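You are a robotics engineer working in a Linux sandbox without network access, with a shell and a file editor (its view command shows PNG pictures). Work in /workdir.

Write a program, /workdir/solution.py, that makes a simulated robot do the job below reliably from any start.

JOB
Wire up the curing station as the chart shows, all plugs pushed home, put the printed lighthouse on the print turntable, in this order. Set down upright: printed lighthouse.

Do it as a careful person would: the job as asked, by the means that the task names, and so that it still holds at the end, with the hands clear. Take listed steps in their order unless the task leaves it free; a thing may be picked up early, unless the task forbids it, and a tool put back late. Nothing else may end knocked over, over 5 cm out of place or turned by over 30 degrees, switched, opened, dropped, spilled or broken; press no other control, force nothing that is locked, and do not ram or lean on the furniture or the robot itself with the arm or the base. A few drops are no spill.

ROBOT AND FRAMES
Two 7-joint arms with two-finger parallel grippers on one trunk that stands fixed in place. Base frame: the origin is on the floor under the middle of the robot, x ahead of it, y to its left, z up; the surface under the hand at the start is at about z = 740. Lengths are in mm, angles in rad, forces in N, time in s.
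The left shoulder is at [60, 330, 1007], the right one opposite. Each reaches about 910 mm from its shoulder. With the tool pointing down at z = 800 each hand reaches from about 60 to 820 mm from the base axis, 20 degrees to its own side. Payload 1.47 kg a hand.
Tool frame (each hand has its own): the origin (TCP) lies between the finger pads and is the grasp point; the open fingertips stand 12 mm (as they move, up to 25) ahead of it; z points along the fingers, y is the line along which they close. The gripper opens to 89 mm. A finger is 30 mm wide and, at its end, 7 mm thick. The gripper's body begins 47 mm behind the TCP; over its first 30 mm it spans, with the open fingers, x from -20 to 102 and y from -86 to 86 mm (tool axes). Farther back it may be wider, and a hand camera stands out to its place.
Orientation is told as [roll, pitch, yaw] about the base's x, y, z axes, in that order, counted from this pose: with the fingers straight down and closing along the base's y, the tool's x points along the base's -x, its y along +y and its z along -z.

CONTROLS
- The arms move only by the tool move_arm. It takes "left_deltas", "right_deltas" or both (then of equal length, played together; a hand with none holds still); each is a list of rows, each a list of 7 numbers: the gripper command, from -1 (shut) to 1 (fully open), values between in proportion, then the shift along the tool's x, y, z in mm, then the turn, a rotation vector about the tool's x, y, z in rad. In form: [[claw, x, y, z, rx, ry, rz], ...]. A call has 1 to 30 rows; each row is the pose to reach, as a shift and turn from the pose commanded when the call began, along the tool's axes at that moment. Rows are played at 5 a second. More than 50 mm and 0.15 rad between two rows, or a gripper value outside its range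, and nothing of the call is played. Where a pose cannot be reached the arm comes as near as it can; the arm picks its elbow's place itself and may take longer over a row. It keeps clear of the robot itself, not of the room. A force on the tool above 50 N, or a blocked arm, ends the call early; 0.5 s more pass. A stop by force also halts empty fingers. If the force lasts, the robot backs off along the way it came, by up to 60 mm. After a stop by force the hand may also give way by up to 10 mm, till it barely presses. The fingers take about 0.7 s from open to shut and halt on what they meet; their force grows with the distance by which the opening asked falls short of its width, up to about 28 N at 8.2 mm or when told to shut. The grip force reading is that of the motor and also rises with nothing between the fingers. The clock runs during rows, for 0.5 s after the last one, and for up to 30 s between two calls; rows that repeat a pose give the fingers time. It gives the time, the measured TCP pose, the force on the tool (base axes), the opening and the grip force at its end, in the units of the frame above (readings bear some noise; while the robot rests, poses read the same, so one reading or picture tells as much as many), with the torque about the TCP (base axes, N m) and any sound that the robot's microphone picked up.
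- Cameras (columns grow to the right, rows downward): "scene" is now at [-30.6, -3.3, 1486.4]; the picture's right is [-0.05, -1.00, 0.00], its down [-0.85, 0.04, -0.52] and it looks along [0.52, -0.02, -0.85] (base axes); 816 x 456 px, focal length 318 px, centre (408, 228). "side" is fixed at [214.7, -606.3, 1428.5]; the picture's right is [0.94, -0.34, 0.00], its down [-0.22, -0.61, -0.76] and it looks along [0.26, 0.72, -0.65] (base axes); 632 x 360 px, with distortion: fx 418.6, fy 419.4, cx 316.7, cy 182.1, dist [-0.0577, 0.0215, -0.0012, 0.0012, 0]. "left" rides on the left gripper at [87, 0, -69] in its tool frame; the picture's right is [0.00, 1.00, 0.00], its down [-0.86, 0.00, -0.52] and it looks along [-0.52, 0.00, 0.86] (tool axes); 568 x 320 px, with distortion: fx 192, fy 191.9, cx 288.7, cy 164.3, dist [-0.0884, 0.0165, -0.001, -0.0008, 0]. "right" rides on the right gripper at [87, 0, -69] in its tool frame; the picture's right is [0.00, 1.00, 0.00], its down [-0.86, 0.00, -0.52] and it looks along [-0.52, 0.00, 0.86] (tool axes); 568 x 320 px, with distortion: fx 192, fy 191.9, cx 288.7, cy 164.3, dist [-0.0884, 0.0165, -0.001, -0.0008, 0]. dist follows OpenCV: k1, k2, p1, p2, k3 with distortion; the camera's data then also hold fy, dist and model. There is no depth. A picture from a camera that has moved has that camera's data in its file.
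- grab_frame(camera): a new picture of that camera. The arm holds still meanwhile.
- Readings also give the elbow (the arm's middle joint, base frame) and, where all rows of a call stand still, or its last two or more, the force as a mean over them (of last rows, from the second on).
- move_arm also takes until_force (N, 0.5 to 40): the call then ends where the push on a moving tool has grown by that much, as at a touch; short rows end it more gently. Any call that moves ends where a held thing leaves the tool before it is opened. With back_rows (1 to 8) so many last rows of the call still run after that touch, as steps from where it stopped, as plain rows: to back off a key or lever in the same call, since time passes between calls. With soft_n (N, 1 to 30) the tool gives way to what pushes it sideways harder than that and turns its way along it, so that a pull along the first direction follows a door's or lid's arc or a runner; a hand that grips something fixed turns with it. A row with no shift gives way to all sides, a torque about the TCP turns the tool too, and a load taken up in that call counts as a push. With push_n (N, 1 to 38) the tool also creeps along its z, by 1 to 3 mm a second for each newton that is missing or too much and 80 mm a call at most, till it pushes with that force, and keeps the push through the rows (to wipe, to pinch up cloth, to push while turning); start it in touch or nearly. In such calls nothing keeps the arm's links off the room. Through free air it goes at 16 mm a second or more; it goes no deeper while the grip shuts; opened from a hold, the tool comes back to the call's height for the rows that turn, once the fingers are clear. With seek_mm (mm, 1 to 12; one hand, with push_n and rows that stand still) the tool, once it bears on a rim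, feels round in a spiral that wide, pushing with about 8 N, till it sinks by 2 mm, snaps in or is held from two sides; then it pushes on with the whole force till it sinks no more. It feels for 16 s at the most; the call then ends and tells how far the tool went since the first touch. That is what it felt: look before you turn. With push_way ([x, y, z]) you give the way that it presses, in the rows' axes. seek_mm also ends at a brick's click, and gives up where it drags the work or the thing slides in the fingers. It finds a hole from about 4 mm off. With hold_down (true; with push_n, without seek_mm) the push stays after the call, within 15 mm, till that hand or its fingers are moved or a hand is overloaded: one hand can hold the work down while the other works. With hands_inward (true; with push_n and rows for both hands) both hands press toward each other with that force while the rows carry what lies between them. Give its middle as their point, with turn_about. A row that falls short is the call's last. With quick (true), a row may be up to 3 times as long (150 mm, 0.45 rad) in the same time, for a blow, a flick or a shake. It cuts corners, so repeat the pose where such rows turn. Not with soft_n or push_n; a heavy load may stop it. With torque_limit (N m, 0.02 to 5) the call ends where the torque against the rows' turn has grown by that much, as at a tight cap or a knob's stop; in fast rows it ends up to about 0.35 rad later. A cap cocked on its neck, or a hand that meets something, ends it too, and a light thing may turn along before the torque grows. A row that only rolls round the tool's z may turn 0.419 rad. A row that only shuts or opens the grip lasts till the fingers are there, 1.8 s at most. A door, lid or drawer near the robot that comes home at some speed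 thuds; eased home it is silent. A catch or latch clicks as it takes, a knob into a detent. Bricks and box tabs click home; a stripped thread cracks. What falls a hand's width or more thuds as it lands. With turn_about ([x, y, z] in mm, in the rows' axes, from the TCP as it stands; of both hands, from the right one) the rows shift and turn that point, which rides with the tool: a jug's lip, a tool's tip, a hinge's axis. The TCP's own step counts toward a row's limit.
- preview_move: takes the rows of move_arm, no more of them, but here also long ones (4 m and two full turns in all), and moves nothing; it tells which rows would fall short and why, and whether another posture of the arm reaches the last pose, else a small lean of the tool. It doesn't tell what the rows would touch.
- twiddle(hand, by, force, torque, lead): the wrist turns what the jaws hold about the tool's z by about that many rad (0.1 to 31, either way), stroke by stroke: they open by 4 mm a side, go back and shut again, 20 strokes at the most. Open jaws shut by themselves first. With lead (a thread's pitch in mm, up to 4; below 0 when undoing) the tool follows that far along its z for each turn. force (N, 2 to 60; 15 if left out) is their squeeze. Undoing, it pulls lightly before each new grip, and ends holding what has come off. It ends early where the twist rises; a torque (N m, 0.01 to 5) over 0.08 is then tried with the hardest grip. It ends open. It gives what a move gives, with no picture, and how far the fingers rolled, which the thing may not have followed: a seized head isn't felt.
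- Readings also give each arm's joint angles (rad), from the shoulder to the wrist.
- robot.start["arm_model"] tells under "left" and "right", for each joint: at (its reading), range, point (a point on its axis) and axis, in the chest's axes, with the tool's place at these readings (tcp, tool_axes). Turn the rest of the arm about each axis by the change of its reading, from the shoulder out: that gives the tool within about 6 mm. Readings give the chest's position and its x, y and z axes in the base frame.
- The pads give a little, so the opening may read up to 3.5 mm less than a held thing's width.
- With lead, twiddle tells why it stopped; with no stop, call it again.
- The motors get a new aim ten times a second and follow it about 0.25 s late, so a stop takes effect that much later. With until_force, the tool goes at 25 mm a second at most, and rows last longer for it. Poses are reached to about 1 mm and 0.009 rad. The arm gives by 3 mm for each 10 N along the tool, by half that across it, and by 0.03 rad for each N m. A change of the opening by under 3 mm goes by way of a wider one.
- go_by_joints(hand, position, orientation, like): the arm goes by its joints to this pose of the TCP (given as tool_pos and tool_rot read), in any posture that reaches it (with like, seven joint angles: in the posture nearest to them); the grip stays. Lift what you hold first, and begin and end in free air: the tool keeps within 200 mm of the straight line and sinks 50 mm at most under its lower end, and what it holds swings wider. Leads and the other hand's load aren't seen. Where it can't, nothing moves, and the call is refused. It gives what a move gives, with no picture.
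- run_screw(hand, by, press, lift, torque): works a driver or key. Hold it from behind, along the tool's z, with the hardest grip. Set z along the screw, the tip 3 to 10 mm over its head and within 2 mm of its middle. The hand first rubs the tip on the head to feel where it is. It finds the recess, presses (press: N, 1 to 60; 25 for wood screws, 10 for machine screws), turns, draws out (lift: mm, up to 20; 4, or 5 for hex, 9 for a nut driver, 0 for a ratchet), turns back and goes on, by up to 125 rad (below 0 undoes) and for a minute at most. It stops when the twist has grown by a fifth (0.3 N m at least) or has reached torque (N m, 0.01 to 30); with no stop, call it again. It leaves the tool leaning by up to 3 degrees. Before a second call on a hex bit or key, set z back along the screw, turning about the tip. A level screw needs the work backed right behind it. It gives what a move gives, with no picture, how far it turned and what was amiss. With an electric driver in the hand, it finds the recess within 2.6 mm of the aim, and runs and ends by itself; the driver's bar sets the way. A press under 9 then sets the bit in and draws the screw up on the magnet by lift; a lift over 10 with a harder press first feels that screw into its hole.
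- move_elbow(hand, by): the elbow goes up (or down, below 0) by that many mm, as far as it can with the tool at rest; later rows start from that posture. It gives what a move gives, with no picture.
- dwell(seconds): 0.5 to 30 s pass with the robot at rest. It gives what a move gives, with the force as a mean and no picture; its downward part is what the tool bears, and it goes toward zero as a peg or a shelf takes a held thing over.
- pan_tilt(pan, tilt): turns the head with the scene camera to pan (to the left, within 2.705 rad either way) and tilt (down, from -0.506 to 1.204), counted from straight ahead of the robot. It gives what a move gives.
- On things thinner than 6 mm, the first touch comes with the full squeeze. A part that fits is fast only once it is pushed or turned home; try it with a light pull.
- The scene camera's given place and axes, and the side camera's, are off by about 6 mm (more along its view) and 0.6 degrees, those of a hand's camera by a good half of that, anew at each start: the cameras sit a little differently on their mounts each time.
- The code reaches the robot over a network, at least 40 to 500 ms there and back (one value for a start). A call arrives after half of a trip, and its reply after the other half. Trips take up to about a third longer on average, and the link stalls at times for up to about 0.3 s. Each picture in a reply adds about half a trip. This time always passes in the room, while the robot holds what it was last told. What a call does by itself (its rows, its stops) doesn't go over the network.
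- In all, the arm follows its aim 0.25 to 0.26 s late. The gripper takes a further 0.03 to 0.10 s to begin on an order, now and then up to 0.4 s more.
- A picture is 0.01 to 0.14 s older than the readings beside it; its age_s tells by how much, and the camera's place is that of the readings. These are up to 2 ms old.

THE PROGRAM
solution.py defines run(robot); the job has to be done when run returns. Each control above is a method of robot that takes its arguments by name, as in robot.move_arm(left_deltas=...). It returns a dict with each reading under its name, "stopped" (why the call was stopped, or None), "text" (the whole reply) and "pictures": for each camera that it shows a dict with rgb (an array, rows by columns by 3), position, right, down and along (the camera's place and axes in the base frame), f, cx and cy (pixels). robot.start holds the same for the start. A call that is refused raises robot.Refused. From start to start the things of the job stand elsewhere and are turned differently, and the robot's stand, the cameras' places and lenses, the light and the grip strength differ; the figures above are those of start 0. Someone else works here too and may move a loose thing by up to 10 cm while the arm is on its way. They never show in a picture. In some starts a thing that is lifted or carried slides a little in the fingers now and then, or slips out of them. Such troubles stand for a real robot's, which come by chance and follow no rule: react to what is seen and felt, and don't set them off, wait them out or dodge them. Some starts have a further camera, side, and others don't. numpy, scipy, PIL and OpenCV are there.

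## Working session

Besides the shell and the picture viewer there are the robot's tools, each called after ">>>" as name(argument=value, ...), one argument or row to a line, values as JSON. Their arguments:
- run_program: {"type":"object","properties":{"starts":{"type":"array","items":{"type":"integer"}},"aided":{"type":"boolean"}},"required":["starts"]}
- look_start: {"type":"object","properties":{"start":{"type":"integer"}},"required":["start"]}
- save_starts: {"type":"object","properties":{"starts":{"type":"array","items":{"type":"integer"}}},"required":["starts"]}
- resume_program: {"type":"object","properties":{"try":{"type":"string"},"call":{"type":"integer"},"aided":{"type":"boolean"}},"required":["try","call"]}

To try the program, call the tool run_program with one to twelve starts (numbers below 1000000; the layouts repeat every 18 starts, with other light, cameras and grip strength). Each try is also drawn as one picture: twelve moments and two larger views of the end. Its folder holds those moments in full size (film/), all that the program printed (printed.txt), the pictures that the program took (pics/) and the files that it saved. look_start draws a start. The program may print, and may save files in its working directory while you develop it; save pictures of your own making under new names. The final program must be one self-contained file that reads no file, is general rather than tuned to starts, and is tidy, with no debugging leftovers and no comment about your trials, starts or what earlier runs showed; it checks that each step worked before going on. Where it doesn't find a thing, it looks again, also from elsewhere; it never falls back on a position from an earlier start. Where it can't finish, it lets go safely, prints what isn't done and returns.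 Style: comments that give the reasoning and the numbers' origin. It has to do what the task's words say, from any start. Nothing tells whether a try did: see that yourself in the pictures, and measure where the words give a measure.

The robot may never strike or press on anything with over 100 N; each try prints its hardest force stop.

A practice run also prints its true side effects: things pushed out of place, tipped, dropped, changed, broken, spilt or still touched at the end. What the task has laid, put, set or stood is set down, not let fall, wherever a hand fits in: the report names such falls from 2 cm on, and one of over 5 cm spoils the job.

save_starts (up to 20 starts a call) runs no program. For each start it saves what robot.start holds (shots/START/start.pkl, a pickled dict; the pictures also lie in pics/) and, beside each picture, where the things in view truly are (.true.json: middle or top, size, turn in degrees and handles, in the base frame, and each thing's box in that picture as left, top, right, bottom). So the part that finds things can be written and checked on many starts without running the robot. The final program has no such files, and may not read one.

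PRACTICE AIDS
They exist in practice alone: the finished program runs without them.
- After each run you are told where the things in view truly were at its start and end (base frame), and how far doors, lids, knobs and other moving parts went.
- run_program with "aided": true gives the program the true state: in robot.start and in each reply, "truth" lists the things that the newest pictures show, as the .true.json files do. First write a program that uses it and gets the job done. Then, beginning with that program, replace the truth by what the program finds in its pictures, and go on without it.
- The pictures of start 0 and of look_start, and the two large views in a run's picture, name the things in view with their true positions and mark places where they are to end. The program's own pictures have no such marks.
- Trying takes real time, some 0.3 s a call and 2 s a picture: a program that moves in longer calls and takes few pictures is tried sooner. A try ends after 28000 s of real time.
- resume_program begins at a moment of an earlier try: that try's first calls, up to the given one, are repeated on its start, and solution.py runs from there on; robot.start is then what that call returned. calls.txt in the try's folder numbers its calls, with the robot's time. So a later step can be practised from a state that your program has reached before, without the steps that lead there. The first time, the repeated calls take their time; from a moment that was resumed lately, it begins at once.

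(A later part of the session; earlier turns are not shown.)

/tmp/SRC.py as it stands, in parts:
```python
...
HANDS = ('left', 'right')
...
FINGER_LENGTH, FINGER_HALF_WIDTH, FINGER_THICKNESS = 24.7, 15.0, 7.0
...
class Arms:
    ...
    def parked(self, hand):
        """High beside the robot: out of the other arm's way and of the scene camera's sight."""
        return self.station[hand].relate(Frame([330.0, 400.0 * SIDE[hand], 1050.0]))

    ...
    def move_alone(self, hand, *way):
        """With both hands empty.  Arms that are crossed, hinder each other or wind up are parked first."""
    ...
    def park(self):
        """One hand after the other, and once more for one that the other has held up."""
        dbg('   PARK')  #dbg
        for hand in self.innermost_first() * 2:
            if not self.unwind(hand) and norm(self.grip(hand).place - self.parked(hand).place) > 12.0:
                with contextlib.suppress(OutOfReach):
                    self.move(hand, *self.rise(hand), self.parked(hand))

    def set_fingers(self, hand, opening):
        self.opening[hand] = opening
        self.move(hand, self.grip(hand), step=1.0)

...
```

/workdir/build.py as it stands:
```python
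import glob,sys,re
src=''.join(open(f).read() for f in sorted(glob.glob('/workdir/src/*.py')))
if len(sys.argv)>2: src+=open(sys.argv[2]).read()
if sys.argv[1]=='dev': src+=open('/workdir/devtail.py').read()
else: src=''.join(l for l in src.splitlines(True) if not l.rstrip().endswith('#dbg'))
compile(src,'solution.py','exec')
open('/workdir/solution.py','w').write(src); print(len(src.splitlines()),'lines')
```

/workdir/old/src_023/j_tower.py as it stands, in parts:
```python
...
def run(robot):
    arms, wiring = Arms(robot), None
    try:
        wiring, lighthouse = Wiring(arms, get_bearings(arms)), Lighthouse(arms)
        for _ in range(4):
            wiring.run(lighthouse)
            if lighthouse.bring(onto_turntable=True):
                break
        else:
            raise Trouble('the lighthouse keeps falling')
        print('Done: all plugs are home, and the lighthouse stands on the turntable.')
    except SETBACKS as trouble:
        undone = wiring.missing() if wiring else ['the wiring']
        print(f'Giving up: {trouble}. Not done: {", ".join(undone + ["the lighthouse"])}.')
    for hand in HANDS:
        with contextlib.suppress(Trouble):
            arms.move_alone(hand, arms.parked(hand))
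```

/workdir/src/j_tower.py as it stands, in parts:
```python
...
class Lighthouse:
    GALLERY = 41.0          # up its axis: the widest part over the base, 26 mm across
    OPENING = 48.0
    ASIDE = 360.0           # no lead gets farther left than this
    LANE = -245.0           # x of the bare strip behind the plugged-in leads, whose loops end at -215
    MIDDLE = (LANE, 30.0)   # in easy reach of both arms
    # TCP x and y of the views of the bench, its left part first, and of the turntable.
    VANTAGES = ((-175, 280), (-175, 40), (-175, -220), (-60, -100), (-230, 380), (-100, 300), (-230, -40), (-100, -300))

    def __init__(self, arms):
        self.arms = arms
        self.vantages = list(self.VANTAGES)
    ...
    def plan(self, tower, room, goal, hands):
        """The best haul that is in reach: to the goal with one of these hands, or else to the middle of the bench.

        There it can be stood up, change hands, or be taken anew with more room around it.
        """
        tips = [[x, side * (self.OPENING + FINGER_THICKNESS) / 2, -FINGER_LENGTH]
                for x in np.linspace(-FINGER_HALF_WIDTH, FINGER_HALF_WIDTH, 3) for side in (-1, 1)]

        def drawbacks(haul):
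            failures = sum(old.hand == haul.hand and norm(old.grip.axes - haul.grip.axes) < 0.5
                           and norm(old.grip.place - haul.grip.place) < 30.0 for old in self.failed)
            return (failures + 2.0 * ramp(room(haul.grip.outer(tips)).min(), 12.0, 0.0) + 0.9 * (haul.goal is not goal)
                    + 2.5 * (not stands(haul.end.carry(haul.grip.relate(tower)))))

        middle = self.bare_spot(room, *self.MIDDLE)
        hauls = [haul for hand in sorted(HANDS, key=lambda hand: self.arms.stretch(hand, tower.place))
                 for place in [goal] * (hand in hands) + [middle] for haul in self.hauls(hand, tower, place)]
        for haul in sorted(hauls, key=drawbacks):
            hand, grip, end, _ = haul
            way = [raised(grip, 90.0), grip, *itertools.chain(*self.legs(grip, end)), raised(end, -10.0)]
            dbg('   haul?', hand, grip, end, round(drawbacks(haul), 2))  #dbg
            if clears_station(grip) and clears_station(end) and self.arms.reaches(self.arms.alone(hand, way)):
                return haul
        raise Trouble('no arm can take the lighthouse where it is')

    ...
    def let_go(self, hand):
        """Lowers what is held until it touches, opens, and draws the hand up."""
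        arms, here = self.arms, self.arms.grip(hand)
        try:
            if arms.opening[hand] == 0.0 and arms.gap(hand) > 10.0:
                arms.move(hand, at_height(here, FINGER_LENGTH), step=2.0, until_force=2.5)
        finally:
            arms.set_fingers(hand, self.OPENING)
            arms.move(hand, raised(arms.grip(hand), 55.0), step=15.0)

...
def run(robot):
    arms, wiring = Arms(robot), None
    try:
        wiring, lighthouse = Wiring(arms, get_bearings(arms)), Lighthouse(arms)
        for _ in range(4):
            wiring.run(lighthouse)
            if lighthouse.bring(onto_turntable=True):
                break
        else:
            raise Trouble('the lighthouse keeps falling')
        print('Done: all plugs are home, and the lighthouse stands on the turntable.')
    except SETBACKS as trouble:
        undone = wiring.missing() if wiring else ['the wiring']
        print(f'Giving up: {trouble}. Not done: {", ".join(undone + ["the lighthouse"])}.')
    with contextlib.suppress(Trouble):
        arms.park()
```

>>> run_program(
  starts=[2,7,8,9,11,15],
  aided=true,
)

```text
start 2: the program ran to its end; ended at 177 s after 104 calls; force stops 0; side effects: none; picture: runs/024_start2/film.png
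truly, at the start (base frame, mm): red lead middle [469.0, 67.0, 743.0]; red plug middle [580.0, 115.0, 747.0], turned -83.0 degrees; red plug middle [588.0, 49.0, 747.0], turned -83.0 degrees; green lead middle [463.0, -260.0, 743.0]; green plug middle [569.0, -202.0, 747.0], turned -72.0 degrees; green plug middle [583.0, -266.0, 747.0], turned -78.0 degrees; blue lead middle [395.0, 233.0, 743.0]; blue plug middle [511.0, 200.0, 747.0], turned -122.0 degrees; blue plug middle [476.0, 144.0, 747.0], turned -122.0 degrees; yellow lead middle [509.0, -167.0, 743.0]; yellow plug middle [604.0, -94.0, 747.0], turned -67.0 degrees; yellow plug middle [629.0, -154.0, 747.0], turned -67.0 degrees; printed lighthouse middle [571.0, 322.0, 770.0], turned 19.0 degrees; print turntable top [726.0, -205.0, 816.0], turned -90.0 degrees; short mould wall middle [469.0, -495.0, 773.0], turned -90.0 degrees; short mould wall middle [515.0, -495.0, 773.0], turned -90.0 degrees
truly, at the end (base frame, mm): red lead middle [469.0, 67.0, 743.0]; red plug middle [580.0, 115.0, 747.0], turned -83.0 degrees; red plug middle [588.0, 49.0, 747.0], turned -83.0 degrees; green lead middle [463.0, -260.0, 743.0]; green plug middle [569.0, -202.0, 747.0], turned -72.0 degrees; green plug middle [583.0, -266.0, 747.0], turned -78.0 degrees; blue lead middle [395.0, 233.0, 743.0]; blue plug middle [511.0, 200.0, 747.0], turned -122.0 degrees; blue plug middle [476.0, 144.0, 747.0], turned -122.0 degrees; yellow lead middle [509.0, -167.0, 743.0]; yellow plug middle [604.0, -94.0, 747.0], turned -67.0 degrees; yellow plug middle [629.0, -154.0, 747.0], turned -67.0 degrees; printed lighthouse middle [725.0, -205.0, 846.0], turned 19.0 degrees; print turntable top [726.0, -205.0, 816.0], turned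 -90.0 degrees; enamel pot middle [428.0, 430.0, 761.0], turned -90.0 degrees; enamel pot middle [423.0, 510.0, 761.0], turned -90.0 degrees
setup an arm fell short of its goal
Trying anew: an arm fell short of its goal.
0 True
cpu 8 s, wall 30:23 +245

start 7: the program ran to its end; ended at 159 s after 108 calls; force stops 0; side effects: none; picture: runs/024_start7/film.png
truly, at the start (base frame, mm): red lead middle [362.0, 139.0, 744.0]; red plug middle [473.0, 92.0, 747.0], turned -129.0 degrees; red plug middle [431.0, 40.0, 747.0], turned -129.0 degrees; green lead middle [286.0, -257.0, 743.0]; green plug middle [391.0, -198.0, 747.0], turned -76.0 degrees; green plug middle [407.0, -262.0, 747.0], turned -76.0 degrees; blue lead middle [353.0, 124.0, 745.0]; blue plug middle [434.0, 211.0, 747.0], turned -59.0 degrees; blue plug middle [470.0, 158.0, 748.0], turned -58.0 degrees; yellow lead middle [346.0, -32.0, 743.0]; yellow plug middle [460.0, -72.0, 747.0], turned -126.0 degrees; yellow plug middle [421.0, -126.0, 747.0], turned -126.0 degrees; printed lighthouse middle [415.0, 328.0, 770.0], turned 93.0 degrees; print turntable top [576.0, -205.0, 816.0], turned -90.0 degrees; red tape gun middle [462.0, 449.0, 769.0], turned 10.0 degrees; enamel pot middle [278.0, 430.0, 761.0], turned -90.0 degrees
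truly, at the end (base frame, mm): red lead middle [362.0, 139.0, 744.0]; red plug middle [473.0, 92.0, 747.0], turned -129.0 degrees; red plug middle [431.0, 40.0, 747.0], turned -129.0 degrees; green lead middle [286.0, -257.0, 743.0]; green plug middle [391.0, -198.0, 747.0], turned -76.0 degrees; green plug middle [407.0, -262.0, 747.0], turned -76.0 degrees; blue lead middle [353.0, 124.0, 745.0]; blue plug middle [434.0, 211.0, 747.0], turned -59.0 degrees; blue plug middle [470.0, 158.0, 748.0], turned -58.0 degrees; yellow lead middle [346.0, -32.0, 743.0]; yellow plug middle [460.0, -72.0, 747.0], turned -126.0 degrees; yellow plug middle [421.0, -126.0, 747.0], turned -126.0 degrees; printed lighthouse middle [575.0, -206.0, 846.0], turned 74.0 degrees; print turntable top [576.0, -205.0, 816.0], turned -90.0 degrees; short mould wall middle [319.0, -495.0, 773.0], turned -90.0 degrees; short mould wall middle [365.0, -495.0, 773.0], turned -90.0 degrees
Trying anew: the hand met something beside the lighthouse.
1 True
cpu 7 s, wall 30:23 +250

start 8: the program ran to its end; ended at 97 s after 54 calls; force stops 0; side effects: none; picture: runs/024_start8/film.png
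truly, at the start (base frame, mm): red lead middle [322.0, 57.0, 743.0]; red plug middle [437.0, 20.0, 747.0], turned -123.0 degrees; red plug middle [401.0, -35.0, 747.0], turned -123.0 degrees; green lead middle [326.0, -337.0, 743.0]; green plug middle [413.0, -254.0, 747.0], turned -62.0 degrees; green plug middle [444.0, -312.0, 747.0], turned -62.0 degrees; blue lead middle [274.0, 123.0, 744.0]; blue plug middle [389.0, 162.0, 747.0], turned -88.0 degrees; blue plug middle [392.0, 96.0, 747.0], turned -87.0 degrees; yellow lead middle [309.0, -131.0, 743.0]; yellow plug middle [429.0, -119.0, 747.0], turned -100.0 degrees; yellow plug middle [418.0, -184.0, 747.0], turned -100.0 degrees; printed lighthouse middle [298.0, 253.0, 770.0], turned 28.0 degrees; print turntable top [576.0, -255.0, 816.0], turned -90.0 degrees; long mould wall middle [411.0, -545.0, 773.0], turned -90.0 degrees; short mould wall middle [365.0, -545.0, 773.0], turned -90.0 degrees
truly, at the end (base frame, mm): red lead middle [322.0, 57.0, 743.0]; red plug middle [437.0, 20.0, 747.0], turned -123.0 degrees; red plug middle [401.0, -35.0, 747.0], turned -123.0 degrees; green lead middle [326.0, -337.0, 743.0]; green plug middle [413.0, -254.0, 747.0], turned -62.0 degrees; green plug middle [444.0, -312.0, 747.0], turned -62.0 degrees; blue lead middle [274.0, 123.0, 744.0]; blue plug middle [389.0, 162.0, 747.0], turned -88.0 degrees; blue plug middle [392.0, 96.0, 747.0], turned -87.0 degrees; yellow lead middle [309.0, -131.0, 743.0]; yellow plug middle [429.0, -119.0, 747.0], turned -100.0 degrees; yellow plug middle [418.0, -184.0, 747.0], turned -100.0 degrees; printed lighthouse middle [576.0, -254.0, 846.0], turned 31.0 degrees; print turntable top [576.0, -255.0, 816.0],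 turned -90.0 degrees; enamel pot middle [278.0, 380.0, 761.0], turned -90.0 degrees; enamel pot middle [273.0, 460.0, 761.0], turned -90.0 degrees
setup the lighthouse is no longer where it was
2 True
cpu 5 s, wall 30:23 +140

start 9: the program ran to its end; ended at 159 s after 83 calls; force stops 0; side effects: none; picture: runs/024_start9/film.png
truly, at the start (base frame, mm): red lead middle [259.0, 121.0, 743.0]; red plug middle [373.0, 161.0, 747.0], turned -86.0 degrees; red plug middle [377.0, 95.0, 747.0], turned -86.0 degrees; green lead middle [294.0, -128.0, 743.0]; green plug middle [413.0, -106.0, 747.0], turned -96.0 degrees; green plug middle [406.0, -172.0, 747.0], turned -96.0 degrees; blue lead middle [329.0, 296.0, 743.0]; blue plug middle [449.0, 284.0, 747.0], turned -112.0 degrees; blue plug middle [424.0, 222.0, 747.0], turned -112.0 degrees; yellow lead middle [309.0, -35.0, 743.0]; yellow plug middle [405.0, 38.0, 747.0], turned -68.0 degrees; yellow plug middle [429.0, -23.0, 747.0], turned -68.0 degrees; printed lighthouse middle [369.0, 384.0, 770.0], turned -177.0 degrees; print turntable top [576.0, -105.0, 816.0], turned -90.0 degrees; red tape gun middle [462.0, 549.0, 769.0], turned 10.0 degrees; enamel pot middle [278.0, 530.0, 761.0], turned -90.0 degrees
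truly, at the end (base frame, mm): red lead middle [259.0, 121.0, 743.0]; red plug middle [373.0, 161.0, 747.0], turned -86.0 degrees; red plug middle [377.0, 96.0, 747.0], turned -85.0 degrees; green lead middle [294.0, -128.0, 743.0]; green plug middle [413.0, -106.0, 747.0], turned -96.0 degrees; green plug middle [406.0, -172.0, 747.0], turned -96.0 degrees; blue lead middle [329.0, 296.0, 743.0]; blue plug middle [449.0, 284.0, 747.0], turned -112.0 degrees; blue plug middle [424.0, 222.0, 747.0], turned -112.0 degrees; yellow lead middle [309.0, -35.0, 743.0]; yellow plug middle [405.0, 38.0, 747.0], turned -68.0 degrees; yellow plug middle [429.0, -23.0, 747.0], turned -68.0 degrees; printed lighthouse middle [570.0, -107.0, 846.0], turned -27.0 degrees; print turntable top [576.0, -105.0, 816.0], turned -90.0 degrees; short mould wall middle [319.0, -395.0, 773.0], turned -90.0 degrees; short mould wall middle [365.0, -395.0, 773.0], turned -90.0 degrees
setup an arm fell short of its goal
0 True
cpu 7 s, wall 30:59 +210

start 11: the program ran to its end; ended at 146 s after 92 calls; force stops 0; side effects: none; picture: runs/024_start11/film.png
truly, at the start (base frame, mm): red lead middle [312.0, -28.0, 744.0]; red plug middle [429.0, 30.0, 747.0], turned -79.0 degrees; red plug middle [420.0, -38.0, 747.0], turned -69.0 degrees; green lead middle [264.0, -92.0, 745.0]; green plug middle [382.0, -119.0, 747.0], turned -119.0 degrees; green plug middle [349.0, -178.0, 747.0], turned -122.0 degrees; blue lead middle [353.0, 197.0, 743.0]; blue plug middle [457.0, 259.0, 747.0], turned -75.0 degrees; blue plug middle [473.0, 195.0, 747.0], turned -75.0 degrees; yellow lead middle [340.0, -92.0, 754.0]; yellow plug middle [451.0, -84.0, 749.0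], turned -102.0 degrees; yellow plug middle [457.0, -134.0, 750.0], turned -106.0 degrees; printed lighthouse middle [390.0, 290.0, 770.0], turned -68.0 degrees; print turntable top [576.0, -205.0, 816.0], turned -90.0 degrees; long mould wall middle [411.0, -495.0, 773.0], turned -90.0 degrees; long mould wall middle [457.0, -495.0, 773.0], turned -90.0 degrees
truly, at the end (base frame, mm): red lead middle [312.0, -28.0, 744.0]; red plug middle [429.0, 30.0, 747.0], turned -79.0 degrees; red plug middle [420.0, -38.0, 747.0], turned -69.0 degrees; green lead middle [265.0, -91.0, 745.0]; green plug middle [382.0, -119.0, 747.0], turned -119.0 degrees; green plug middle [349.0, -178.0, 747.0], turned -122.0 degrees; blue lead middle [353.0, 197.0, 743.0]; blue plug middle [457.0, 259.0, 747.0], turned -75.0 degrees; blue plug middle [473.0, 195.0, 747.0], turned -75.0 degrees; yellow lead middle [340.0, -93.0, 751.0]; yellow plug middle [451.0, -86.0, 747.0], turned -103.0 degrees; yellow plug middle [456.0, -134.0, 749.0], turned -107.0 degrees; printed lighthouse middle [575.0, -205.0, 846.0], turned -66.0 degrees; print turntable top [576.0, -205.0, 816.0], turned -90.0 degrees; short mould wall middle [319.0, -495.0, 773.0], turned -90.0 degrees; short mould wall middle [365.0, -495.0, 773.0], turned -90.0 degrees
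1 True
cpu 7 s, wall 30:19 +226

start 15: the program ran to its end; ended at 147 s after 66 calls; force stops 0; side effects: none; picture: runs/024_start15/film.png
truly, at the start (base frame, mm): red lead middle [360.0, 147.0, 743.0]; red plug middle [479.0, 166.0, 747.0], turned -97.0 degrees; red plug middle [471.0, 100.0, 747.0], turned -97.0 degrees; green lead middle [329.0, -166.0, 743.0]; green plug middle [450.0, -163.0, 747.0], turned -105.0 degrees; green plug middle [433.0, -227.0, 747.0], turned -105.0 degrees; blue lead middle [358.0, 314.0, 743.0]; blue plug middle [479.0, 314.0, 747.0], turned -106.0 degrees; blue plug middle [460.0, 251.0, 747.0], turned -106.0 degrees; yellow lead middle [367.0, -20.0, 743.0]; yellow plug middle [487.0, -28.0, 747.0], turned -109.0 degrees; yellow plug middle [465.0, -90.0, 747.0], turned -109.0 degrees; printed lighthouse middle [344.0, 415.0, 770.0], turned -93.0 degrees; print turntable top [576.0, -105.0, 816.0], turned -90.0 degrees; enamel pot middle [278.0, 530.0, 761.0], turned -90.0 degrees; red tape gun middle [462.0, 549.0, 769.0], turned 10.0 degrees
truly, at the end (base frame, mm): red lead middle [360.0, 147.0, 743.0]; red plug middle [479.0, 166.0, 747.0], turned -97.0 degrees; red plug middle [471.0, 100.0, 747.0], turned -97.0 degrees; green lead middle [329.0, -166.0, 743.0]; green plug middle [450.0, -163.0, 747.0], turned -105.0 degrees; green plug middle [433.0, -227.0, 747.0], turned -105.0 degrees; blue lead middle [358.0, 314.0, 743.0]; blue plug middle [479.0, 314.0, 747.0], turned -106.0 degrees; blue plug middle [460.0, 251.0, 747.0], turned -106.0 degrees; yellow lead middle [367.0, -20.0, 743.0]; yellow plug middle [487.0, -28.0, 747.0], turned -109.0 degrees; yellow plug middle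 [465.0, -90.0, 747.0], turned -109.0 degrees; printed lighthouse middle [326.0, 96.0, 770.0], turned -94.0 degrees; print turntable top [576.0, -105.0, 816.0], turned -90.0 degrees; short mould wall middle [319.0, -395.0, 773.0], turned -90.0 degrees; short mould wall middle [365.0, -395.0, 773.0], turned -90.0 degrees
setup an arm fell short of its goal
2 False
cpu 6 s, wall 31:00 +185
```

```bash
cd /workdir && for n in 2 7 9 15; do echo == $n; sed -n '/tower \[/,$p' runs/024_start$n/dbg.txt | grep -v "TRUE\|PIC" | grep -v "^     #.*gap [0-9.]* *\({'until_force': [0-9.]*}\)\? *$" | cut -c1-230; done
```

```text
== 2
   tower [((-112.0 356.6 -0.0 y0 r90), 0.9)]
   haul? left (-112.0 356.6 39.3 y0 r7) (-160.0 398.0 39.3 y0 r7) 0.0
   preview every row is in reach
HAUL left (-112.0 356.6 39.3 y0 r7) (-160.0 398.0 39.3 y0 r7)
   tower (-111.9 356.3 -0.0 y0 r90) 0.9
   tower (-112.3 356.7 -0.0 y0 r90) 0.91
     #33 t48 l to (-160.8 398.3 24.7 y0 r7) -> (-160.2 398.7 39.5 y0 r7) F [-0.3, -0.2, -0.3] gap 26.5 {'until_force': 2.5} stopped in row 13 (left hand): the force on the tool changed by as much as  
   tower set (-159.5 398.2 -0.0 y0 r90) 0.89
   POSTURE right [0.166, 0.264, 0.819, 1.649, -0.195, 1.318, -2.124] None
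     #39 t58 r to (-160.0 400.0 140.0 y26 r29) -> (-173.9 369.4 155.4 y23 r26) F [0.1, 0.3, 0.3] gap 0.1   {'right hand out of reach, approached as far as the arm can': 'row 8 (row 8: the arm is stretched; short by 37.0 mm and 0.0
   PARK
   UNWIND right [-1.974, 1.234, 2.412, 2.311, -0.719, 1.873, -2.52]
   POSTURE right [0.913, -1.047, -0.684, 2.349, -0.585, 1.698, -2.698] None
     #44 t76 r to (-160.0 400.0 140.0 y26 r29) -> (-169.1 378.9 146.0 y25 r28) F [0.2, -0.4, -0.6] gap 0.1   {'right hand out of reach, approached as far as the arm can': 'row 18 (row 18: the arm is stretched; short by 22.0 mm and
>> setup an arm fell short of its goal
   PARK
   tower [((-160.3 399.1 0.0 y0 r90), 0.87)]
   POSTURE right [0.162, 0.258, 0.82, 1.656, -0.197, 1.311, -2.126] None
   haul? right (-160.3 399.1 41.9 y-24 r29) (42.5 -170.0 117.9 y11 r29) 1.12
   preview {'right hand would fall short': 'row 5, 6, 7, 8, 9, 10, 11 (row 5: the arm is stretched; short by 59.0 mm and 0.105 rad; another posture of the arm reaches the last pose)'}
   haul? right (-160.3 399.1 41.9 y-24 r29) (42.5 -170.0 117.9 y-18 r29) 1.12
   preview {'right hand would fall short': 'row 5, 6, 7, 8, 9, 10, 11 (row 5: the arm is stretched; short by 59.0 mm and 0.105 rad; another posture of the arm reaches the last pose)'}
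   haul? right (-160.3 399.1 41.9 y85 r29) (42.5 -170.0 117.9 y11 r29) 1.72
   preview {'right hand would fall short': 'row 5, 6, 7, 8, 9 (row 5: joint 7 at its end (1 is at the shoulder); short by 54.0 mm and 0.244 rad; another posture of the arm reaches the last pose)'}
   haul? right (-160.3 399.1 41.9 y85 r29) (42.5 -170.0 117.9 y-18 r29) 1.72
   preview {'right hand would fall short': 'row 5, 6, 7, 8, 9 (row 5: joint 7 at its end (1 is at the shoulder); short by 54.0 mm and 0.244 rad; another posture of the arm reaches the last pose)'}
   haul? right (-160.3 399.1 41.9 y56 r29) (42.5 -170.0 117.9 y11 r29) 1.82
   preview every row is in reach
HAUL right (-160.3 399.1 41.9 y56 r29) (42.5 -170.0 117.9 y11 r29)
     #56 t93 r to (-160.3 399.1 96.9 y56 r29) -> (-162.6 398.0 140.5 y56 r29) F [0.7, -0.3, -0.5] gap 47.9 {'until_force': 3.0}  {'right hand out of reach, approached as far as the arm can': 'row 1 (row 1: the arm is stretched; sh
     #58 t95 r to (-162.6 398.0 195.6 y56 r29) -> (-163.8 396.5 168.2 y56 r29) F [0.1, -0.3, 0.0] gap 47.9   {'right hand out of reach, approached as far as the arm can': 'row 3 (row 3: joint 7 at its end (1 is at the shoulder); s
>> Trying anew: an arm fell short of its goal.
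   PARK
   tower [((-160.3 399.1 0.0 y0 r90), 0.89)]
   POSTURE right [0.164, 0.258, 0.815, 1.656, -0.19, 1.309, -2.131] None
   haul? right (-160.3 399.1 41.9 y-24 r29) (42.5 -170.0 117.9 y11 r29) 1.12
   preview {'right hand would fall short': 'row 5, 6, 7, 8, 9, 10, 11 (row 5: the arm is stretched; short by 59.0 mm and 0.105 rad; another posture of the arm reaches the last pose)'}
   haul? right (-160.3 399.1 41.9 y-24 r29) (42.5 -170.0 117.9 y-18 r29) 1.12
   preview {'right hand would fall short': 'row 5, 6, 7, 8, 9, 10, 11 (row 5: the arm is stretched; short by 59.0 mm and 0.105 rad; another posture of the arm reaches the last pose)'}
   haul? right (-160.3 399.1 41.9 y85 r29) (42.5 -170.0 117.9 y11 r29) 1.72
   preview {'right hand would fall short': 'row 5, 6, 7, 8, 9 (row 5: joint 7 at its end (1 is at the shoulder); short by 54.0 mm and 0.244 rad; another posture of the arm reaches the last pose)'}
   haul? right (-160.3 399.1 41.9 y85 r29) (42.5 -170.0 117.9 y-18 r29) 1.72
   preview {'right hand would fall short': 'row 5, 6, 7, 8, 9 (row 5: joint 7 at its end (1 is at the shoulder); short by 54.0 mm and 0.244 rad; another posture of the arm reaches the last pose)'}
   haul? left (-160.3 399.1 39.3 y80 r7) (-182.0 30.0 39.3 y0 r7) 1.83
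   preview every row is in reach
HAUL left (-160.3 399.1 39.3 y80 r7) (-182.0 30.0 39.3 y0 r7)
   tower (-159.9 398.4 0.0 y0 r90) 0.87
   tower (-159.8 398.1 0.0 y0 r90) 0.89
     #77 t128 l to (-181.1 29.5 24.7 y0 r7) -> (-180.8 29.9 38.9 y0 r7) F [-0.1, 0.0, 1.2] gap 26.1 {'until_force': 2.5} stopped in row 14 (left hand): the force on the tool changed by as much as  
   tower set (-179.6 30.1 -0.0 y0 r90) 0.89
   tower [((-179.4 29.4 0.0 y0 r90), 0.92)]
   POSTURE right [0.159, 0.255, 0.822, 1.658, -0.197, 1.312, -2.128] None
   haul? right (-179.4 29.4 39.3 y-80 r7) (42.5 -170.0 115.3 y0 r7) 0.0
   preview every row is in reach
HAUL right (-179.4 29.4 39.3 y-80 r7) (42.5 -170.0 115.3 y0 r7)
   tower (-180.4 29.3 0.0 y0 r90) 0.89
   tower (-179.9 30.1 0.0 y0 r90) 0.9
   tower in hand (-0.7 -0.0 -0.0 y0 r-0) 0.89
     #97 t163 r to (42.5 -170.1 86.2 y0 r7) -> (43.0 -169.1 115.3 y0 r7) F [0.1, 0.6, -1.0] gap 26.4 {'until_force': 2.5} stopped in row 17 (right hand): the force on the tool changed by as much as 
   tower set (42.5 -169.7 76.0 y0 r90) 0.88
>> 0 True
   PARK
   UNWIND right [-1.962, 1.244, 2.417, 2.318, -0.723, 1.881, -2.496]
   POSTURE right [0.913, -1.049, -0.684, 2.347, -0.586, 1.698, -2.702] None
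== 7
   tower [((-116.3 363.8 -0.0 y0 r90), 0.88)]
   haul? left (-116.3 363.8 39.3 y0 r7) (-255.0 415.0 39.3 y0 r7) 0.0
   preview every row is in reach
HAUL left (-116.3 363.8 39.3 y0 r7) (-255.0 415.0 39.3 y0 r7)
   tower (-116.6 362.7 -0.0 y0 r90) 0.87
   tower (-117.2 363.1 -0.0 y0 r90) 0.88
     #36 t65 l to (-254.7 414.7 24.7 y-0 r7) -> (-254.9 414.6 39.5 y-0 r7) F [-0.2, 0.1, 0.1] gap 26.3 {'until_force': 2.5} stopped in row 13 (left hand): the force on the tool changed by as much as  
   tower set (-253.4 415.3 -0.0 y0 r90) 0.9
   POSTURE right [0.157, 0.26, 0.822, 1.655, -0.197, 1.312, -2.131] None
   PARK
   tower [((-253.3 415.8 0.0 y0 r90), 0.92)]
   POSTURE right [0.166, 0.26, 0.817, 1.655, -0.199, 1.312, -2.124] None
   haul? right (-253.3 415.8 39.3 y0 r7) (42.5 -170.0 115.3 y0 r7) 0.55
   preview {'right hand would fall short': 'row 5, 6, 7, 8, 9, 10 (row 5: the arm would meet the other arm; short by 19.0 mm and 0.0 rad; another posture of the arm reaches the last pose)'}
   haul? right (-253.3 415.8 39.3 y0 r7) (42.5 -170.0 115.3 y-29 r7) 0.55
   preview {'right hand would fall short': 'row 5, 6, 7, 8, 9, 10 (row 5: the arm would meet the other arm; short by 19.0 mm and 0.0 rad; another posture of the arm reaches the last pose)'}
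   haul? right (-253.3 415.8 41.0 y101 r17) (42.5 -170.0 117.0 y14 r17) 0.9
   preview {'right hand would fall short': 'row 6, 7, 8, 9, 13 (row 6: joint 7 at its end (1 is at the shoulder); short by 29.0 mm and 0.14 rad; another posture of the arm reaches the last pose)'}
   haul? right (-253.3 415.8 41.0 y101 r17) (42.5 -170.0 117.0 y-15 r17) 0.9
   preview {'right hand would fall short': 'row 6, 7, 8, 9 (row 6: joint 7 at its end (1 is at the shoulder); short by 29.0 mm and 0.14 rad; another posture of the arm reaches the last pose)'}
   haul? right (-253.3 415.8 39.3 y-80 r7) (42.5 -170.0 115.3 y0 r7) 1.06
   preview {'right hand would fall short': 'row 6, 7, 8, 9, 10, 11, 12, 13 (row 6: the arm would meet the other arm; short by 14.0 mm and 0.052 rad; another posture of the arm reaches the last pose)'}
   haul? right (-253.3 415.8 39.3 y-80 r7) (42.5 -170.0 115.3 y-29 r7) 1.06
   preview {'right hand would fall short': 'row 6, 7, 8, 9, 10, 11, 12, 13 (row 6: the arm would meet the other arm; short by 14.0 mm and 0.052 rad; another posture of the arm reaches the last pose)'}
   haul? right (-253.3 415.8 41.9 y101 r29) (42.5 -170.0 117.9 y14 r29) 1.06
   preview {'right hand would fall short': 'row 6, 7, 8, 9, 13 (row 6: joint 7 at its end (1 is at the shoulder); short by 15.0 mm and 0.087 rad; another posture of the arm reaches the last pose)'}
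   haul? right (-253.3 415.8 41.9 y101 r29) (42.5 -170.0 117.9 y-15 r29) 1.06
   preview {'right hand would fall short': 'row 6, 7, 8, 9, 15 (row 6: joint 7 at its end (1 is at the shoulder); short by 15.0 mm and 0.087 rad; another posture of the arm reaches the last pose)'}
   haul? right (-253.3 415.8 39.3 y-40 r7) (42.5 -170.0 115.3 y0 r7) 1.16
   preview {'right hand would fall short': 'row 5, 6, 7, 8, 9, 10 (row 5: the arm would meet the other arm; short by 37.0 mm and 0.07 rad; another posture of the arm reaches the last pose)'}
   haul? right (-253.3 415.8 39.3 y-40 r7) (42.5 -170.0 115.3 y-29 r7) 1.16
   preview {'right hand would fall short': 'row 5, 6, 7, 8, 9, 10 (row 5: the arm would meet the other arm; short by 37.0 mm and 0.07 rad; another posture of the arm reaches the last pose)'}
   haul? right (-253.3 415.8 41.0 y-7 r17) (42.5 -170.0 117.0 y14 r17) 1.29
   preview {'right hand would fall short': 'row 6, 7, 8, 9, 10, 25 (row 6: the arm would meet the other arm; short by 49.0 mm and 0.052 rad; another posture of the arm reaches the last pose)'}
   haul? right (-253.3 415.8 41.0 y-7 r17) (42.5 -170.0 117.0 y-15 r17) 1.29
   preview {'right hand would fall short': 'row 6, 7, 8, 9, 10 (row 6: the arm would meet the other arm; short by 49.0 mm and 0.052 rad; another posture of the arm reaches the last pose)'}
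   haul? right (-253.3 415.8 39.3 y29 r7) (42.5 -170.0 115.3 y0 r7) 1.4
   preview {'right hand would fall short': 'row 5, 6, 7, 8, 9, 10 (row 5: the arm would meet the other arm; short by 8.0 mm and 0.017 rad; another posture of the arm reaches the last pose)'}
   haul? right (-253.3 415.8 39.3 y29 r7) (42.5 -170.0 115.3 y-29 r7) 1.4
   preview {'right hand would fall short': 'row 5, 6, 7, 8, 9, 10 (row 5: the arm would meet the other arm; short by 8.0 mm and 0.017 rad; another posture of the arm reaches the last pose)'}
   haul? left (-253.3 415.8 39.3 y0 r7) (-278.0 42.0 39.3 y0 r7) 1.45
   preview every row is in reach
HAUL left (-253.3 415.8 39.3 y0 r7) (-278.0 42.0 39.3 y0 r7)
   tower (-253.7 415.5 0.0 y0 r90) 0.91
     #66 t104 l to (-253.7 415.5 39.3 y0 r7) -> (-253.4 415.6 56.6 y-0 r7) F [0.4, 0.2, -0.3] gap 48.1 {'until_force': 3.0} stopped in row 11 (left hand): the force on the tool changed by as much as  
>> Trying anew: the hand met something beside the lighthouse.
   tower [((-253.5 416.1 0.0 y0 r90), 0.93)]
   POSTURE right [0.164, 0.26, 0.817, 1.653, -0.192, 1.312, -2.129] None
   haul? right (-253.5 416.1 39.3 y0 r7) (42.5 -170.0 115.3 y0 r7) 0.49
   preview {'right hand would fall short': 'row 5, 6, 7, 8, 9, 10 (row 5: the arm would meet the other arm; short by 19.0 mm and 0.0 rad; another posture of the arm reaches the last pose)'}
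   haul? right (-253.5 416.1 39.3 y0 r7) (42.5 -170.0 115.3 y-29 r7) 0.49
   preview {'right hand would fall short': 'row 5, 6, 7, 8, 9, 10 (row 5: the arm would meet the other arm; short by 19.0 mm and 0.0 rad; another posture of the arm reaches the last pose)'}
   haul? right (-253.5 416.1 41.9 y101 r29) (42.5 -170.0 117.9 y14 r29) 0.84
   preview {'right hand would fall short': 'row 6, 7, 8, 9, 13 (row 6: joint 7 at its end (1 is at the shoulder); short by 15.0 mm and 0.087 rad; another posture of the arm reaches the last pose)'}
   haul? right (-253.5 416.1 41.9 y101 r29) (42.5 -170.0 117.9 y-15 r29) 0.84
   preview {'right hand would fall short': 'row 6, 7, 8, 9, 15 (row 6: joint 7 at its end (1 is at the shoulder); short by 15.0 mm and 0.087 rad; another posture of the arm reaches the last pose)'}
   haul? right (-253.5 416.1 41.0 y101 r17) (42.5 -170.0 117.0 y14 r17) 0.86
   preview {'right hand would fall short': 'row 6, 7, 8, 9, 13 (row 6: joint 7 at its end (1 is at the shoulder); short by 29.0 mm and 0.14 rad; another posture of the arm reaches the last pose)'}
   haul? right (-253.5 416.1 41.0 y101 r17) (42.5 -170.0 117.0 y-15 r17) 0.86
   preview {'right hand would fall short': 'row 6, 7, 8, 9 (row 6: joint 7 at its end (1 is at the shoulder); short by 29.0 mm and 0.14 rad; another posture of the arm reaches the last pose)'}
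   haul? right (-253.5 416.1 41.0 y-7 r17) (42.5 -170.0 117.0 y14 r17) 0.91
   preview {'right hand would fall short': 'row 6, 7, 8, 9, 10, 25 (row 6: the arm would meet the other arm; short by 49.0 mm and 0.052 rad; another posture of the arm reaches the last pose)'}
   haul? right (-253.5 416.1 41.0 y-7 r17) (42.5 -170.0 117.0 y-15 r17) 0.91
   preview {'right hand would fall short': 'row 6, 7, 8, 9, 10 (row 6: the arm would meet the other arm; short by 49.0 mm and 0.052 rad; another posture of the arm reaches the last pose)'}
   haul? right (-253.5 416.1 39.3 y-80 r7) (42.5 -170.0 115.3 y0 r7) 0.92
   preview {'right hand would fall short': 'row 6, 7, 8, 9, 10, 11, 12, 13 (row 6: the arm would meet the other arm; short by 14.0 mm and 0.052 rad; another posture of the arm reaches the last pose)'}
   haul? right (-253.5 416.1 39.3 y-80 r7) (42.5 -170.0 115.3 y-29 r7) 0.92
   preview {'right hand would fall short': 'row 6, 7, 8, 9, 10, 11, 12, 13 (row 6: the arm would meet the other arm; short by 14.0 mm and 0.052 rad; another posture of the arm reaches the last pose)'}
   haul? right (-253.5 416.1 39.3 y-40 r7) (42.5 -170.0 115.3 y0 r7) 1.19
   preview {'right hand would fall short': 'row 5, 6, 7, 8, 9, 10 (row 5: the arm would meet the other arm; short by 36.0 mm and 0.07 rad; another posture of the arm reaches the last pose)'}
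   haul? right (-253.5 416.1 39.3 y-40 r7) (42.5 -170.0 115.3 y-29 r7) 1.19
   preview {'right hand would fall short': 'row 5, 6, 7, 8, 9, 10 (row 5: the arm would meet the other arm; short by 36.0 mm and 0.07 rad; another posture of the arm reaches the last pose)'}
   haul? right (-253.5 416.1 39.3 y29 r7) (42.5 -170.0 115.3 y0 r7) 1.28
   preview {'right hand would fall short': 'row 5, 6, 7, 8, 9, 10 (row 5: the arm would meet the other arm; short by 7.0 mm and 0.017 rad; another posture of the arm reaches the last pose)'}
   haul? right (-253.5 416.1 39.3 y29 r7) (42.5 -170.0 115.3 y-29 r7) 1.28
   preview {'right hand would fall short': 'row 5, 6, 7, 8, 9, 10 (row 5: the arm would meet the other arm; short by 7.0 mm and 0.017 rad; another posture of the arm reaches the last pose)'}
   haul? right (-253.5 416.1 39.3 y0 r7) (-202.0 34.0 39.3 y0 r7) 1.39
   preview {'right hand would fall short': 'row 5, 6, 7, 8, 9, 10 (row 5: the arm would meet the other arm; short by 19.0 mm and 0.0 rad; another posture of the arm reaches the last pose)'}
   haul? right (-253.5 416.1 39.3 y0 r7) (-202.0 34.0 39.3 y-29 r7) 1.39
   preview {'right hand would fall short': 'row 5, 6, 7, 8, 9, 10 (row 5: the arm would meet the other arm; short by 19.0 mm and 0.0 rad; another posture of the arm reaches the last pose)'}
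   haul? right (-253.5 416.1 41.9 y-7 r29) (42.5 -170.0 117.9 y14 r29) 1.47
   preview {'right hand would fall short': 'row 6, 7, 8, 9, 10, 11, 12, 13, 14, 15, 16, 17, 18, 19, 20 (row 6: the arm is stretched; short by 18.0 mm and 0.017 rad; another posture of the arm reaches the last pose)'}
   haul? right (-253.5 416.1 41.9 y-7 r29) (42.5 -170.0 117.9 y-15 r29) 1.47
   preview {'right hand would fall short': 'row 6, 7, 8, 9, 10, 11, 12, 13, 14, 15, 16, 17, 18, 19 (row 6: the arm is stretched; short by 18.0 mm and 0.017 rad; another posture of the arm reaches the last pose)'}
   haul? right (-253.5 416.1 41.0 y33 r17) (42.5 -170.0 117.0 y14 r17) 1.49
   preview every row is in reach
HAUL right (-253.5 416.1 41.0 y33 r17) (42.5 -170.0 117.0 y14 r17)
   tower (-254.9 416.1 0.0 y0 r90) 0.86
   tower (-255.1 415.6 0.0 y0 r90) 0.88
   tower in hand (-1.4 -0.0 0.0 y-0 r-0) 0.88
     #104 t152 r to (42.5 -171.2 88.0 y13 r17) -> (42.4 -170.9 117.4 y13 r17) F [-0.9, 0.5, 0.4] gap 25.9 {'until_force': 2.5} stopped in row 17 (right hand): the force on the tool changed by as much as 
   tower set (41.1 -171.3 76.0 y0 r90) 0.87
>> 1 True
   PARK
== 9
   tower [((-163.6 319.3 -0.0 y0 r90), 0.89)]
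   haul? left (-163.6 319.3 39.3 y0 r7) (-160.0 398.0 39.3 y0 r7) 0.0
   preview every row is in reach
HAUL left (-163.6 319.3 39.3 y0 r7) (-160.0 398.0 39.3 y0 r7)
   tower (-164.0 318.8 -0.0 y0 r90) 0.89
   tower (-164.5 319.1 -0.0 y0 r90) 0.89
     #33 t52 l to (-160.9 398.1 24.7 y0 r7) -> (-160.0 397.7 39.5 y-0 r7) F [-0.2, -0.1, 1.0] gap 26.4 {'until_force': 2.5} stopped in row 13 (left hand): the force on the tool changed by as much as  
   tower set (-159.6 397.8 -0.0 y0 r90) 0.89
   POSTURE right [0.164, 0.262, 0.82, 1.653, -0.199, 1.316, -2.126] None
     #39 t62 r to (-160.0 400.0 140.0 y26 r29) -> (-147.4 239.3 197.5 y15 r16) F [0.9, -2.3, -0.6] gap 0.0   {'right hand out of reach, approached as far as the arm can': 'row 6 (row 6: the arm would meet the other arm; short by 8
   PARK
     #41 t71 r to (-160.0 400.0 140.0 y26 r29) -> (-166.0 279.3 160.1 y22 r25) F [0.4, 0.3, -0.9] gap 0.0   {'right hand out of reach, approached as far as the arm can': 'row 18 (row 18: the arm would meet the other arm; short by 
>> setup an arm fell short of its goal
   PARK
   tower [((-159.9 398.7 0.0 y0 r90), 0.92)]
   POSTURE right [0.157, 0.262, 0.827, 1.655, -0.202, 1.311, -2.119] None
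   haul? left (-159.9 398.7 41.0 y103 r17) (-226.0 38.0 41.0 y-43 r17) 1.23
   preview every row is in reach
HAUL left (-159.9 398.7 41.0 y103 r17) (-226.0 38.0 41.0 y-43 r17)
   tower (-159.9 397.2 0.0 y0 r90) 0.89
   tower (-160.0 397.4 0.0 y0 r90) 0.88
     #57 t106 l to (-227.4 39.4 24.7 y-43 r17) -> (-227.4 38.5 46.2 y-43 r17) F [0.6, 0.8, 0.2] gap 25.9 {'until_force': 2.5} stopped in row 11 (left hand): the force on the tool changed by as much as  
   tower set (-227.2 40.5 0.0 y0 r90) 0.82
   tower [((-229.0 42.8 0.0 y0 r90), 0.81), ((-228.8 21.9 16.0 y89 r-4), 0.57), ((-215.0 63.7 15.9 y-124 r-4), 0.57), ((-237.9 19.1 16.3 y69 r-4), 0.6), ((46.0 -171.1 76.0 y0 r90), 0.0)]
   POSTURE right [0.162, 0.267, 0.824, 1.649, -0.202, 1.318, -2.117] None
   haul? right (-229.0 42.8 41.9 y89 r29) (42.5 -170.0 117.9 y24 r29) 0.13
   preview every row is in reach
HAUL right (-229.0 42.8 41.9 y89 r29) (42.5 -170.0 117.9 y24 r29)
   tower (-230.2 43.3 0.0 y0 r90) 0.73
   tower (-230.2 45.8 0.0 y0 r90) 0.71
   tower in hand (-0.0 0.0 -0.0 y-0 r0) 0.81
     #77 t145 r to (43.8 -169.9 88.5 y23 r29) -> (42.6 -169.4 118.4 y23 r29) F [0.2, 0.2, 0.9] gap 26.3 {'until_force': 2.5} stopped in row 17 (right hand): the force on the tool changed by as much as 
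   tower set (35.8 -172.2 76.0 y0 r90) 0.87
>> 0 True
   PARK
   UNWIND right [-0.949, 0.993, 1.587, 2.142, -1.457, 0.927, -2.251]
   POSTURE right [0.916, -1.051, -0.689, 2.347, -0.585, 1.7, -2.7] None
== 15
   tower [((-188.7 350.9 0.0 y0 r90), 0.88)]
   haul? left (-188.7 350.9 39.3 y0 r7) (-70.0 375.0 39.3 y0 r7) 0.0
   preview every row is in reach
HAUL left (-188.7 350.9 39.3 y0 r7) (-70.0 375.0 39.3 y0 r7)
   tower (-188.5 350.0 0.0 y0 r90) 0.89
   tower (-188.9 350.2 0.0 y0 r90) 0.9
     #37 t72 l to (-70.1 375.2 24.7 y0 r7) -> (-70.2 375.4 39.8 y0 r7) F [-0.1, -0.2, 0.5] gap 26.2 {'until_force': 2.5} stopped in row 5 (left hand): the force on the tool changed by as much as w 
   tower set (-70.6 375.8 0.0 y0 r90) 0.9
   POSTURE right [0.161, 0.264, 0.826, 1.655, -0.201, 1.312, -2.124] None
     #43 t82 r to (-160.0 400.0 140.0 y26 r29) -> (-147.1 240.0 198.9 y15 r17) F [1.1, -2.1, -0.4] gap 0.1   {'right hand out of reach, approached as far as the arm can': 'row 6 (row 6: the arm would meet the other arm; short by 6
   PARK
     #45 t91 r to (-160.0 400.0 140.0 y26 r29) -> (-165.3 275.6 157.5 y22 r24) F [0.0, -0.2, 0.6] gap 0.1   {'right hand out of reach, approached as far as the arm can': 'row 18 (row 18: the arm would meet the other arm; short by 
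>> setup an arm fell short of its goal
   PARK
   tower [((-70.8 376.7 -0.0 y0 r90), 0.9)]
   haul? left (-70.8 376.7 39.3 y0 r7) (-206.0 30.0 39.3 y0 r7) 0.9
   preview every row is in reach
HAUL left (-70.8 376.7 39.3 y0 r7) (-206.0 30.0 39.3 y0 r7)
   tower (-70.2 375.9 -0.0 y0 r90) 0.9
   tower (-71.1 376.4 -0.0 y0 r90) 0.92
     #59 t137 l to (-206.0 30.8 24.7 y0 r7) -> (-205.9 30.5 38.9 y0 r7) F [0.6, 0.5, 1.6] gap 26.7 {'until_force': 2.5} stopped in row 13 (left hand): the force on the tool changed by as much as  
   tower set (-206.0 31.6 -0.0 y0 r90) 0.88
   tower [((-206.1 31.1 0.0 y0 r90), 0.88)]
>> 2 False
   PARK
```

```bash
cd /workdir && python3 - <<'E'
def sub(f,a,b,n=1):
    s=open('src/'+f).read(); assert s.count(a)==n,(f,a,s.count(a)); open('src/'+f,'w').write(s.replace(a,b))
sub('j_tower.py',"""    with contextlib.suppress(Trouble):
        arms.park()
""","""    for hand in HANDS:
        with contextlib.suppress(Trouble):
            arms.move_alone(hand, arms.parked(hand))
""")
sub('j_tower.py',"    OPENING = 48.0\n","    OPENING, RELEASE = 40.0, 48.0       # the second leaves it room to right itself\n")
sub('j_tower.py',"            arms.set_fingers(hand, self.OPENING)\n","            arms.set_fingers(hand, self.RELEASE)\n")
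sub('j_tower.py',"side * (self.OPENING + FINGER_THICKNESS) / 2,","side * (self.OPENING / 2 + FINGER_THICKNESS),")
E
cat runs/02[03]_start*/printed.txt | grep -v "^cpu" | sed 's/\(red\|green\|blue\|yellow\)/X/; s/row [0-9]*/row N/' | sort | uniq -c | sort -rn | cut -c1-170; for d in runs/023_*; do echo $d $(grep -c ^STEP $d/dbg.txt) $(grep cpu $d/printed.txt); done
```

```text
     20 Done: all plugs are home, and the lighthouse stands on the turntable.
     16 Pushing the X plug home again.
      8 Looking again: an arm fell short of its goal.
      5 Trying anew: an arm fell short of its goal.
      4 Trying anew: the lighthouse is not in sight.
      4 Trying anew: the lighthouse is no longer where it was.
      3 Trying anew: the lighthouse does not stand where it was set down.
      3 Trying anew: the hand met something beside the lighthouse.
      3 Trying anew: stopped in row N (left hand): the arm was blocked (arm near the other arm); the commanded pose is now the measuX one.
      2 Giving up: the station and its chart could not be made out. Not done: the wiring, the lighthouse.
      2 Giving up: the lighthouse could not be moved. Not done: the lighthouse.
      1 Trying anew: the lighthouse has shifted in the fingers.
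      1 Trying anew: the X plug gives way before the fingers.
      1 Trying anew: stopped in row N (right hand): the held thing left the tool; the commanded pose is now the measuX one.
runs/023_start312 10 cpu 189 s, wall 37:02 +1662
runs/023_start313 9 cpu 162 s, wall 38:44 +2096
runs/023_start314 9 cpu 169 s, wall 37:04 +2153
runs/023_start315 9 cpu 184 s, wall 38:44 +2258
runs/023_start316 9 cpu 161 s, wall 37:57 +1714
runs/023_start317 9 cpu 161 s, wall 37:06 +1702
runs/023_start318 10 cpu 184 s, wall 38:37 +1645
runs/023_start319 9 cpu 163 s, wall 37:58 +1839
runs/023_start320 10 cpu 159 s, wall 37:54 +2390
runs/023_start321 9 cpu 149 s, wall 37:51 +1888
runs/023_start322 8 cpu 126 s, wall 37:04 +1412
runs/023_start323 10 cpu 186 s, wall 38:44 +2737
```

```bash
cd /workdir && python3 build.py final && awk 'length>120 {print FILENAME":"FNR": "length}' src/*.py | wc -l; awk 'length>120' solution.py | wc -l;  awk 'length>120 {print FNR": "$0}' solution.py; grep -n -B3 "^# -----" solution.py | grep -v "^--" | awk -F'[-:]' '{print}' | head -70; python3 -m pyflakes solution.py 2>&1 | head
```

```text
1905 lines
34
28
409:         self.seen = np.maximum(amount / (0.65 * np.clip(lit, 0.5, 1.1)), (purity / max(pure, 0.8) - 0.5) / 0.35).clip(0, 1)
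425:             scores.append(inside @ patch.seen / (inside.sum() + 1e-9) - 0.7 * outside @ patch.seen / (outside.sum() + 1e-9))
518:     return fit_shape([view], 'purple', TOWER, start, (0, 10, 10, 0, 0, 0) if stands(start) else (10, 10, 0, 0, 0, 0.2), (12.0, 4.0))
533:         fits += [fit_shape(views, 'purple', TOWER, raised(frame, 1.5), (12, 12, 0, 0, 0, 0.3), (10, 4)) for frame in lying[:3]]
701:         _, line, view = min(((*line_in(view, colour, plugs, tails), view) for view in self.views), key=lambda found: found[0])
814:         layers = np.array([agreed(views, COLOURS, ground.outer(grid(z * UP, AHEAD, self.ALONG, LEFT, self.ACROSS)), plug)
857:                 cost = (4.0 * blocked + abs(slide) / 60 + 0.6 * (slide != end) + 0.1 * (aside != 0 or opening < PLUG_OPENING)
883:         return self.station[hand].relate(Frame(self.reading[f'{hand}_tool_pos'], euler(*self.reading[f'{hand}_tool_rot'])))
1009:                 self.reading = self.robot.go_by_joints(hand=hand, position=place, orientation=[0.0, 0.0, 0.0], like=joints)
1047:             self.move(hand, shifted(self.grip(hand), excess / [2.6, 4.0, 4.0]), step=10.0)      # it gives 1 mm for 2.2 N
1063: STIFFNESS = JOINTS.T @ np.diag([50.0] * 2 + [1.0] * (LINKS - 5) + [50.0] * 2) @ JOINTS + np.diag([1e3] + [0] * (LINKS - 1))
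1081:     return 3.0 * ramp((1 - 2 * end) * (place - other).imag, 55.0, -60.0) + 10.0 * ramp(abs(place - other), 260.0, 400.0) ** 1.5
1102:         self.awkward = [crowding(course, plug.place, part) + 3.0 * ramp(plug.place.real + 30.0 * abs(plug.yaw), -45.0, -15.0)
1156:         others = [(name, self.goals[name] if name in done else other) for name, other in tangle.lays.items() if name != colour]
1172:             return min((self.finishing(tangle, colour, done) + rest(done | {colour}) for colour in unfinished - done), default=0.0)
1213:         return lay.awkward[move.end] + sum(meeting(lay, other)[1 + move.end] for other in tangle.lays.values() if other is not lay)
1229:                 options = [move for colour, lay in tangle.lays.items() for end in lay.loose for move in self.moves(lay, colour, end)]
1380:             return max(*arms.stretch(hand, ends), 90.0 + abs(move.landing.place - arms.shoulders[hand]) if move.landing else 0.0)
1392:                 steps.append(Step(cost + stretch / 5000 + 6.0 * ramp(stretch, 700, 900), move, plug, hand, backwards, grasp))
1403:             onward = [grip_for(frame, grip.relate(step.plug)) for frame in self.flight(survey, step.move, step.plug) + [goal]]
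1429:             return Frame([np.clip(place.real + 40.0, -280.0, -55.0), place.imag, z], euler(0.0, -0.4 * ramp(z, 200.0, 400.0), 0.0))
1442:         return frames + [aloft(last, other)] + ([raised(last, 20.0), goal] if move.goal.seated else [raised(goal, 22.0)])
1658:             doubtful += [y for y in ys if self.standing_out(view, y) > (3.0 if y in self.pushed_again else 1.1) + 0.8 * (y in DEVICE_Y)]
1727:         for turn, lean, after in ((0.0, -0.8, 0.6), (np.pi, 0.5, -0.9), (0.0, LAMP_LEAN, LAMP_LEAN), (np.pi, LEAN, LEAN)):
1730:             found.append((at_height(grip_frame(gallery, tower.yaw + turn, lean).nudged(offset), DEEP + tip_drop(lean)), after))
1739:                     yield Haul(hand, grip, shifted(end, goal - after.place + TOWER_RADIUS * np.cos(after.rise) * UP), goal)
1750:             return [high, shifted(high, min(-60.0 - high.place[0], 0.0) * AHEAD), Frame([-150.0, grip.place[1], 80.0], grip.axes)]
1866:                 if stands(tower) and (norm(tower.place - TURNTABLE) < 14.0 if onto_turntable else tower.place[1] > self.ASIDE):
12-from scipy.spatial import cKDTree
13-from scipy.spatial.transform import Rotation
14-
15:# ---------------------------------------------------------------- the bench and its things (mm)
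103-    return Frame([x, y, z], euler(0.0, 0.0, yaw))
104-
105-
106:# ---------------------------------------------------------------- pictures
210-    return place[0], place[1], float(scores[row, column])
211-
212-
213:# ---------------------------------------------------------------- the station and its chart
340-    return devices
341-
342-
343:# ---------------------------------------------------------------- shapes fitted to pictures
446-    return start.nudged(found @ free)
447-
448-
449:# ---------------------------------------------------------------- what lies on the bench
537-    return fits[np.argmax(scores)] if max(scores, default=0.0) > 0.62 else None
538-
539-
540:# ---------------------------------------------------------------- how the leads lie
739-        return met, np.array(tops, bool)
740-
741-
742:# ---------------------------------------------------------------- planning a grasp
862-        return best
863-
864-
865:# ---------------------------------------------------------------- the arms
1047-            self.move(hand, shifted(self.grip(hand), excess / [2.6, 4.0, 4.0]), step=10.0)      # it gives 1 mm for 2.2 N
1048-
1049-
1050:# ---------------------------------------------------------------- planning the order of moves
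1242-        return beam[0][2] if beam else ()
1243-
1244-
1245:# ---------------------------------------------------------------- the job
1661-        return not doubtful
1662-
1663-
1664:# ---------------------------------------------------------------- the lighthouse
1884-        raise Trouble('the lighthouse could not be moved')
1885-
1886-
1887:# ---------------------------------------------------------------- the whole
python3.13: No module named pyflakes
```

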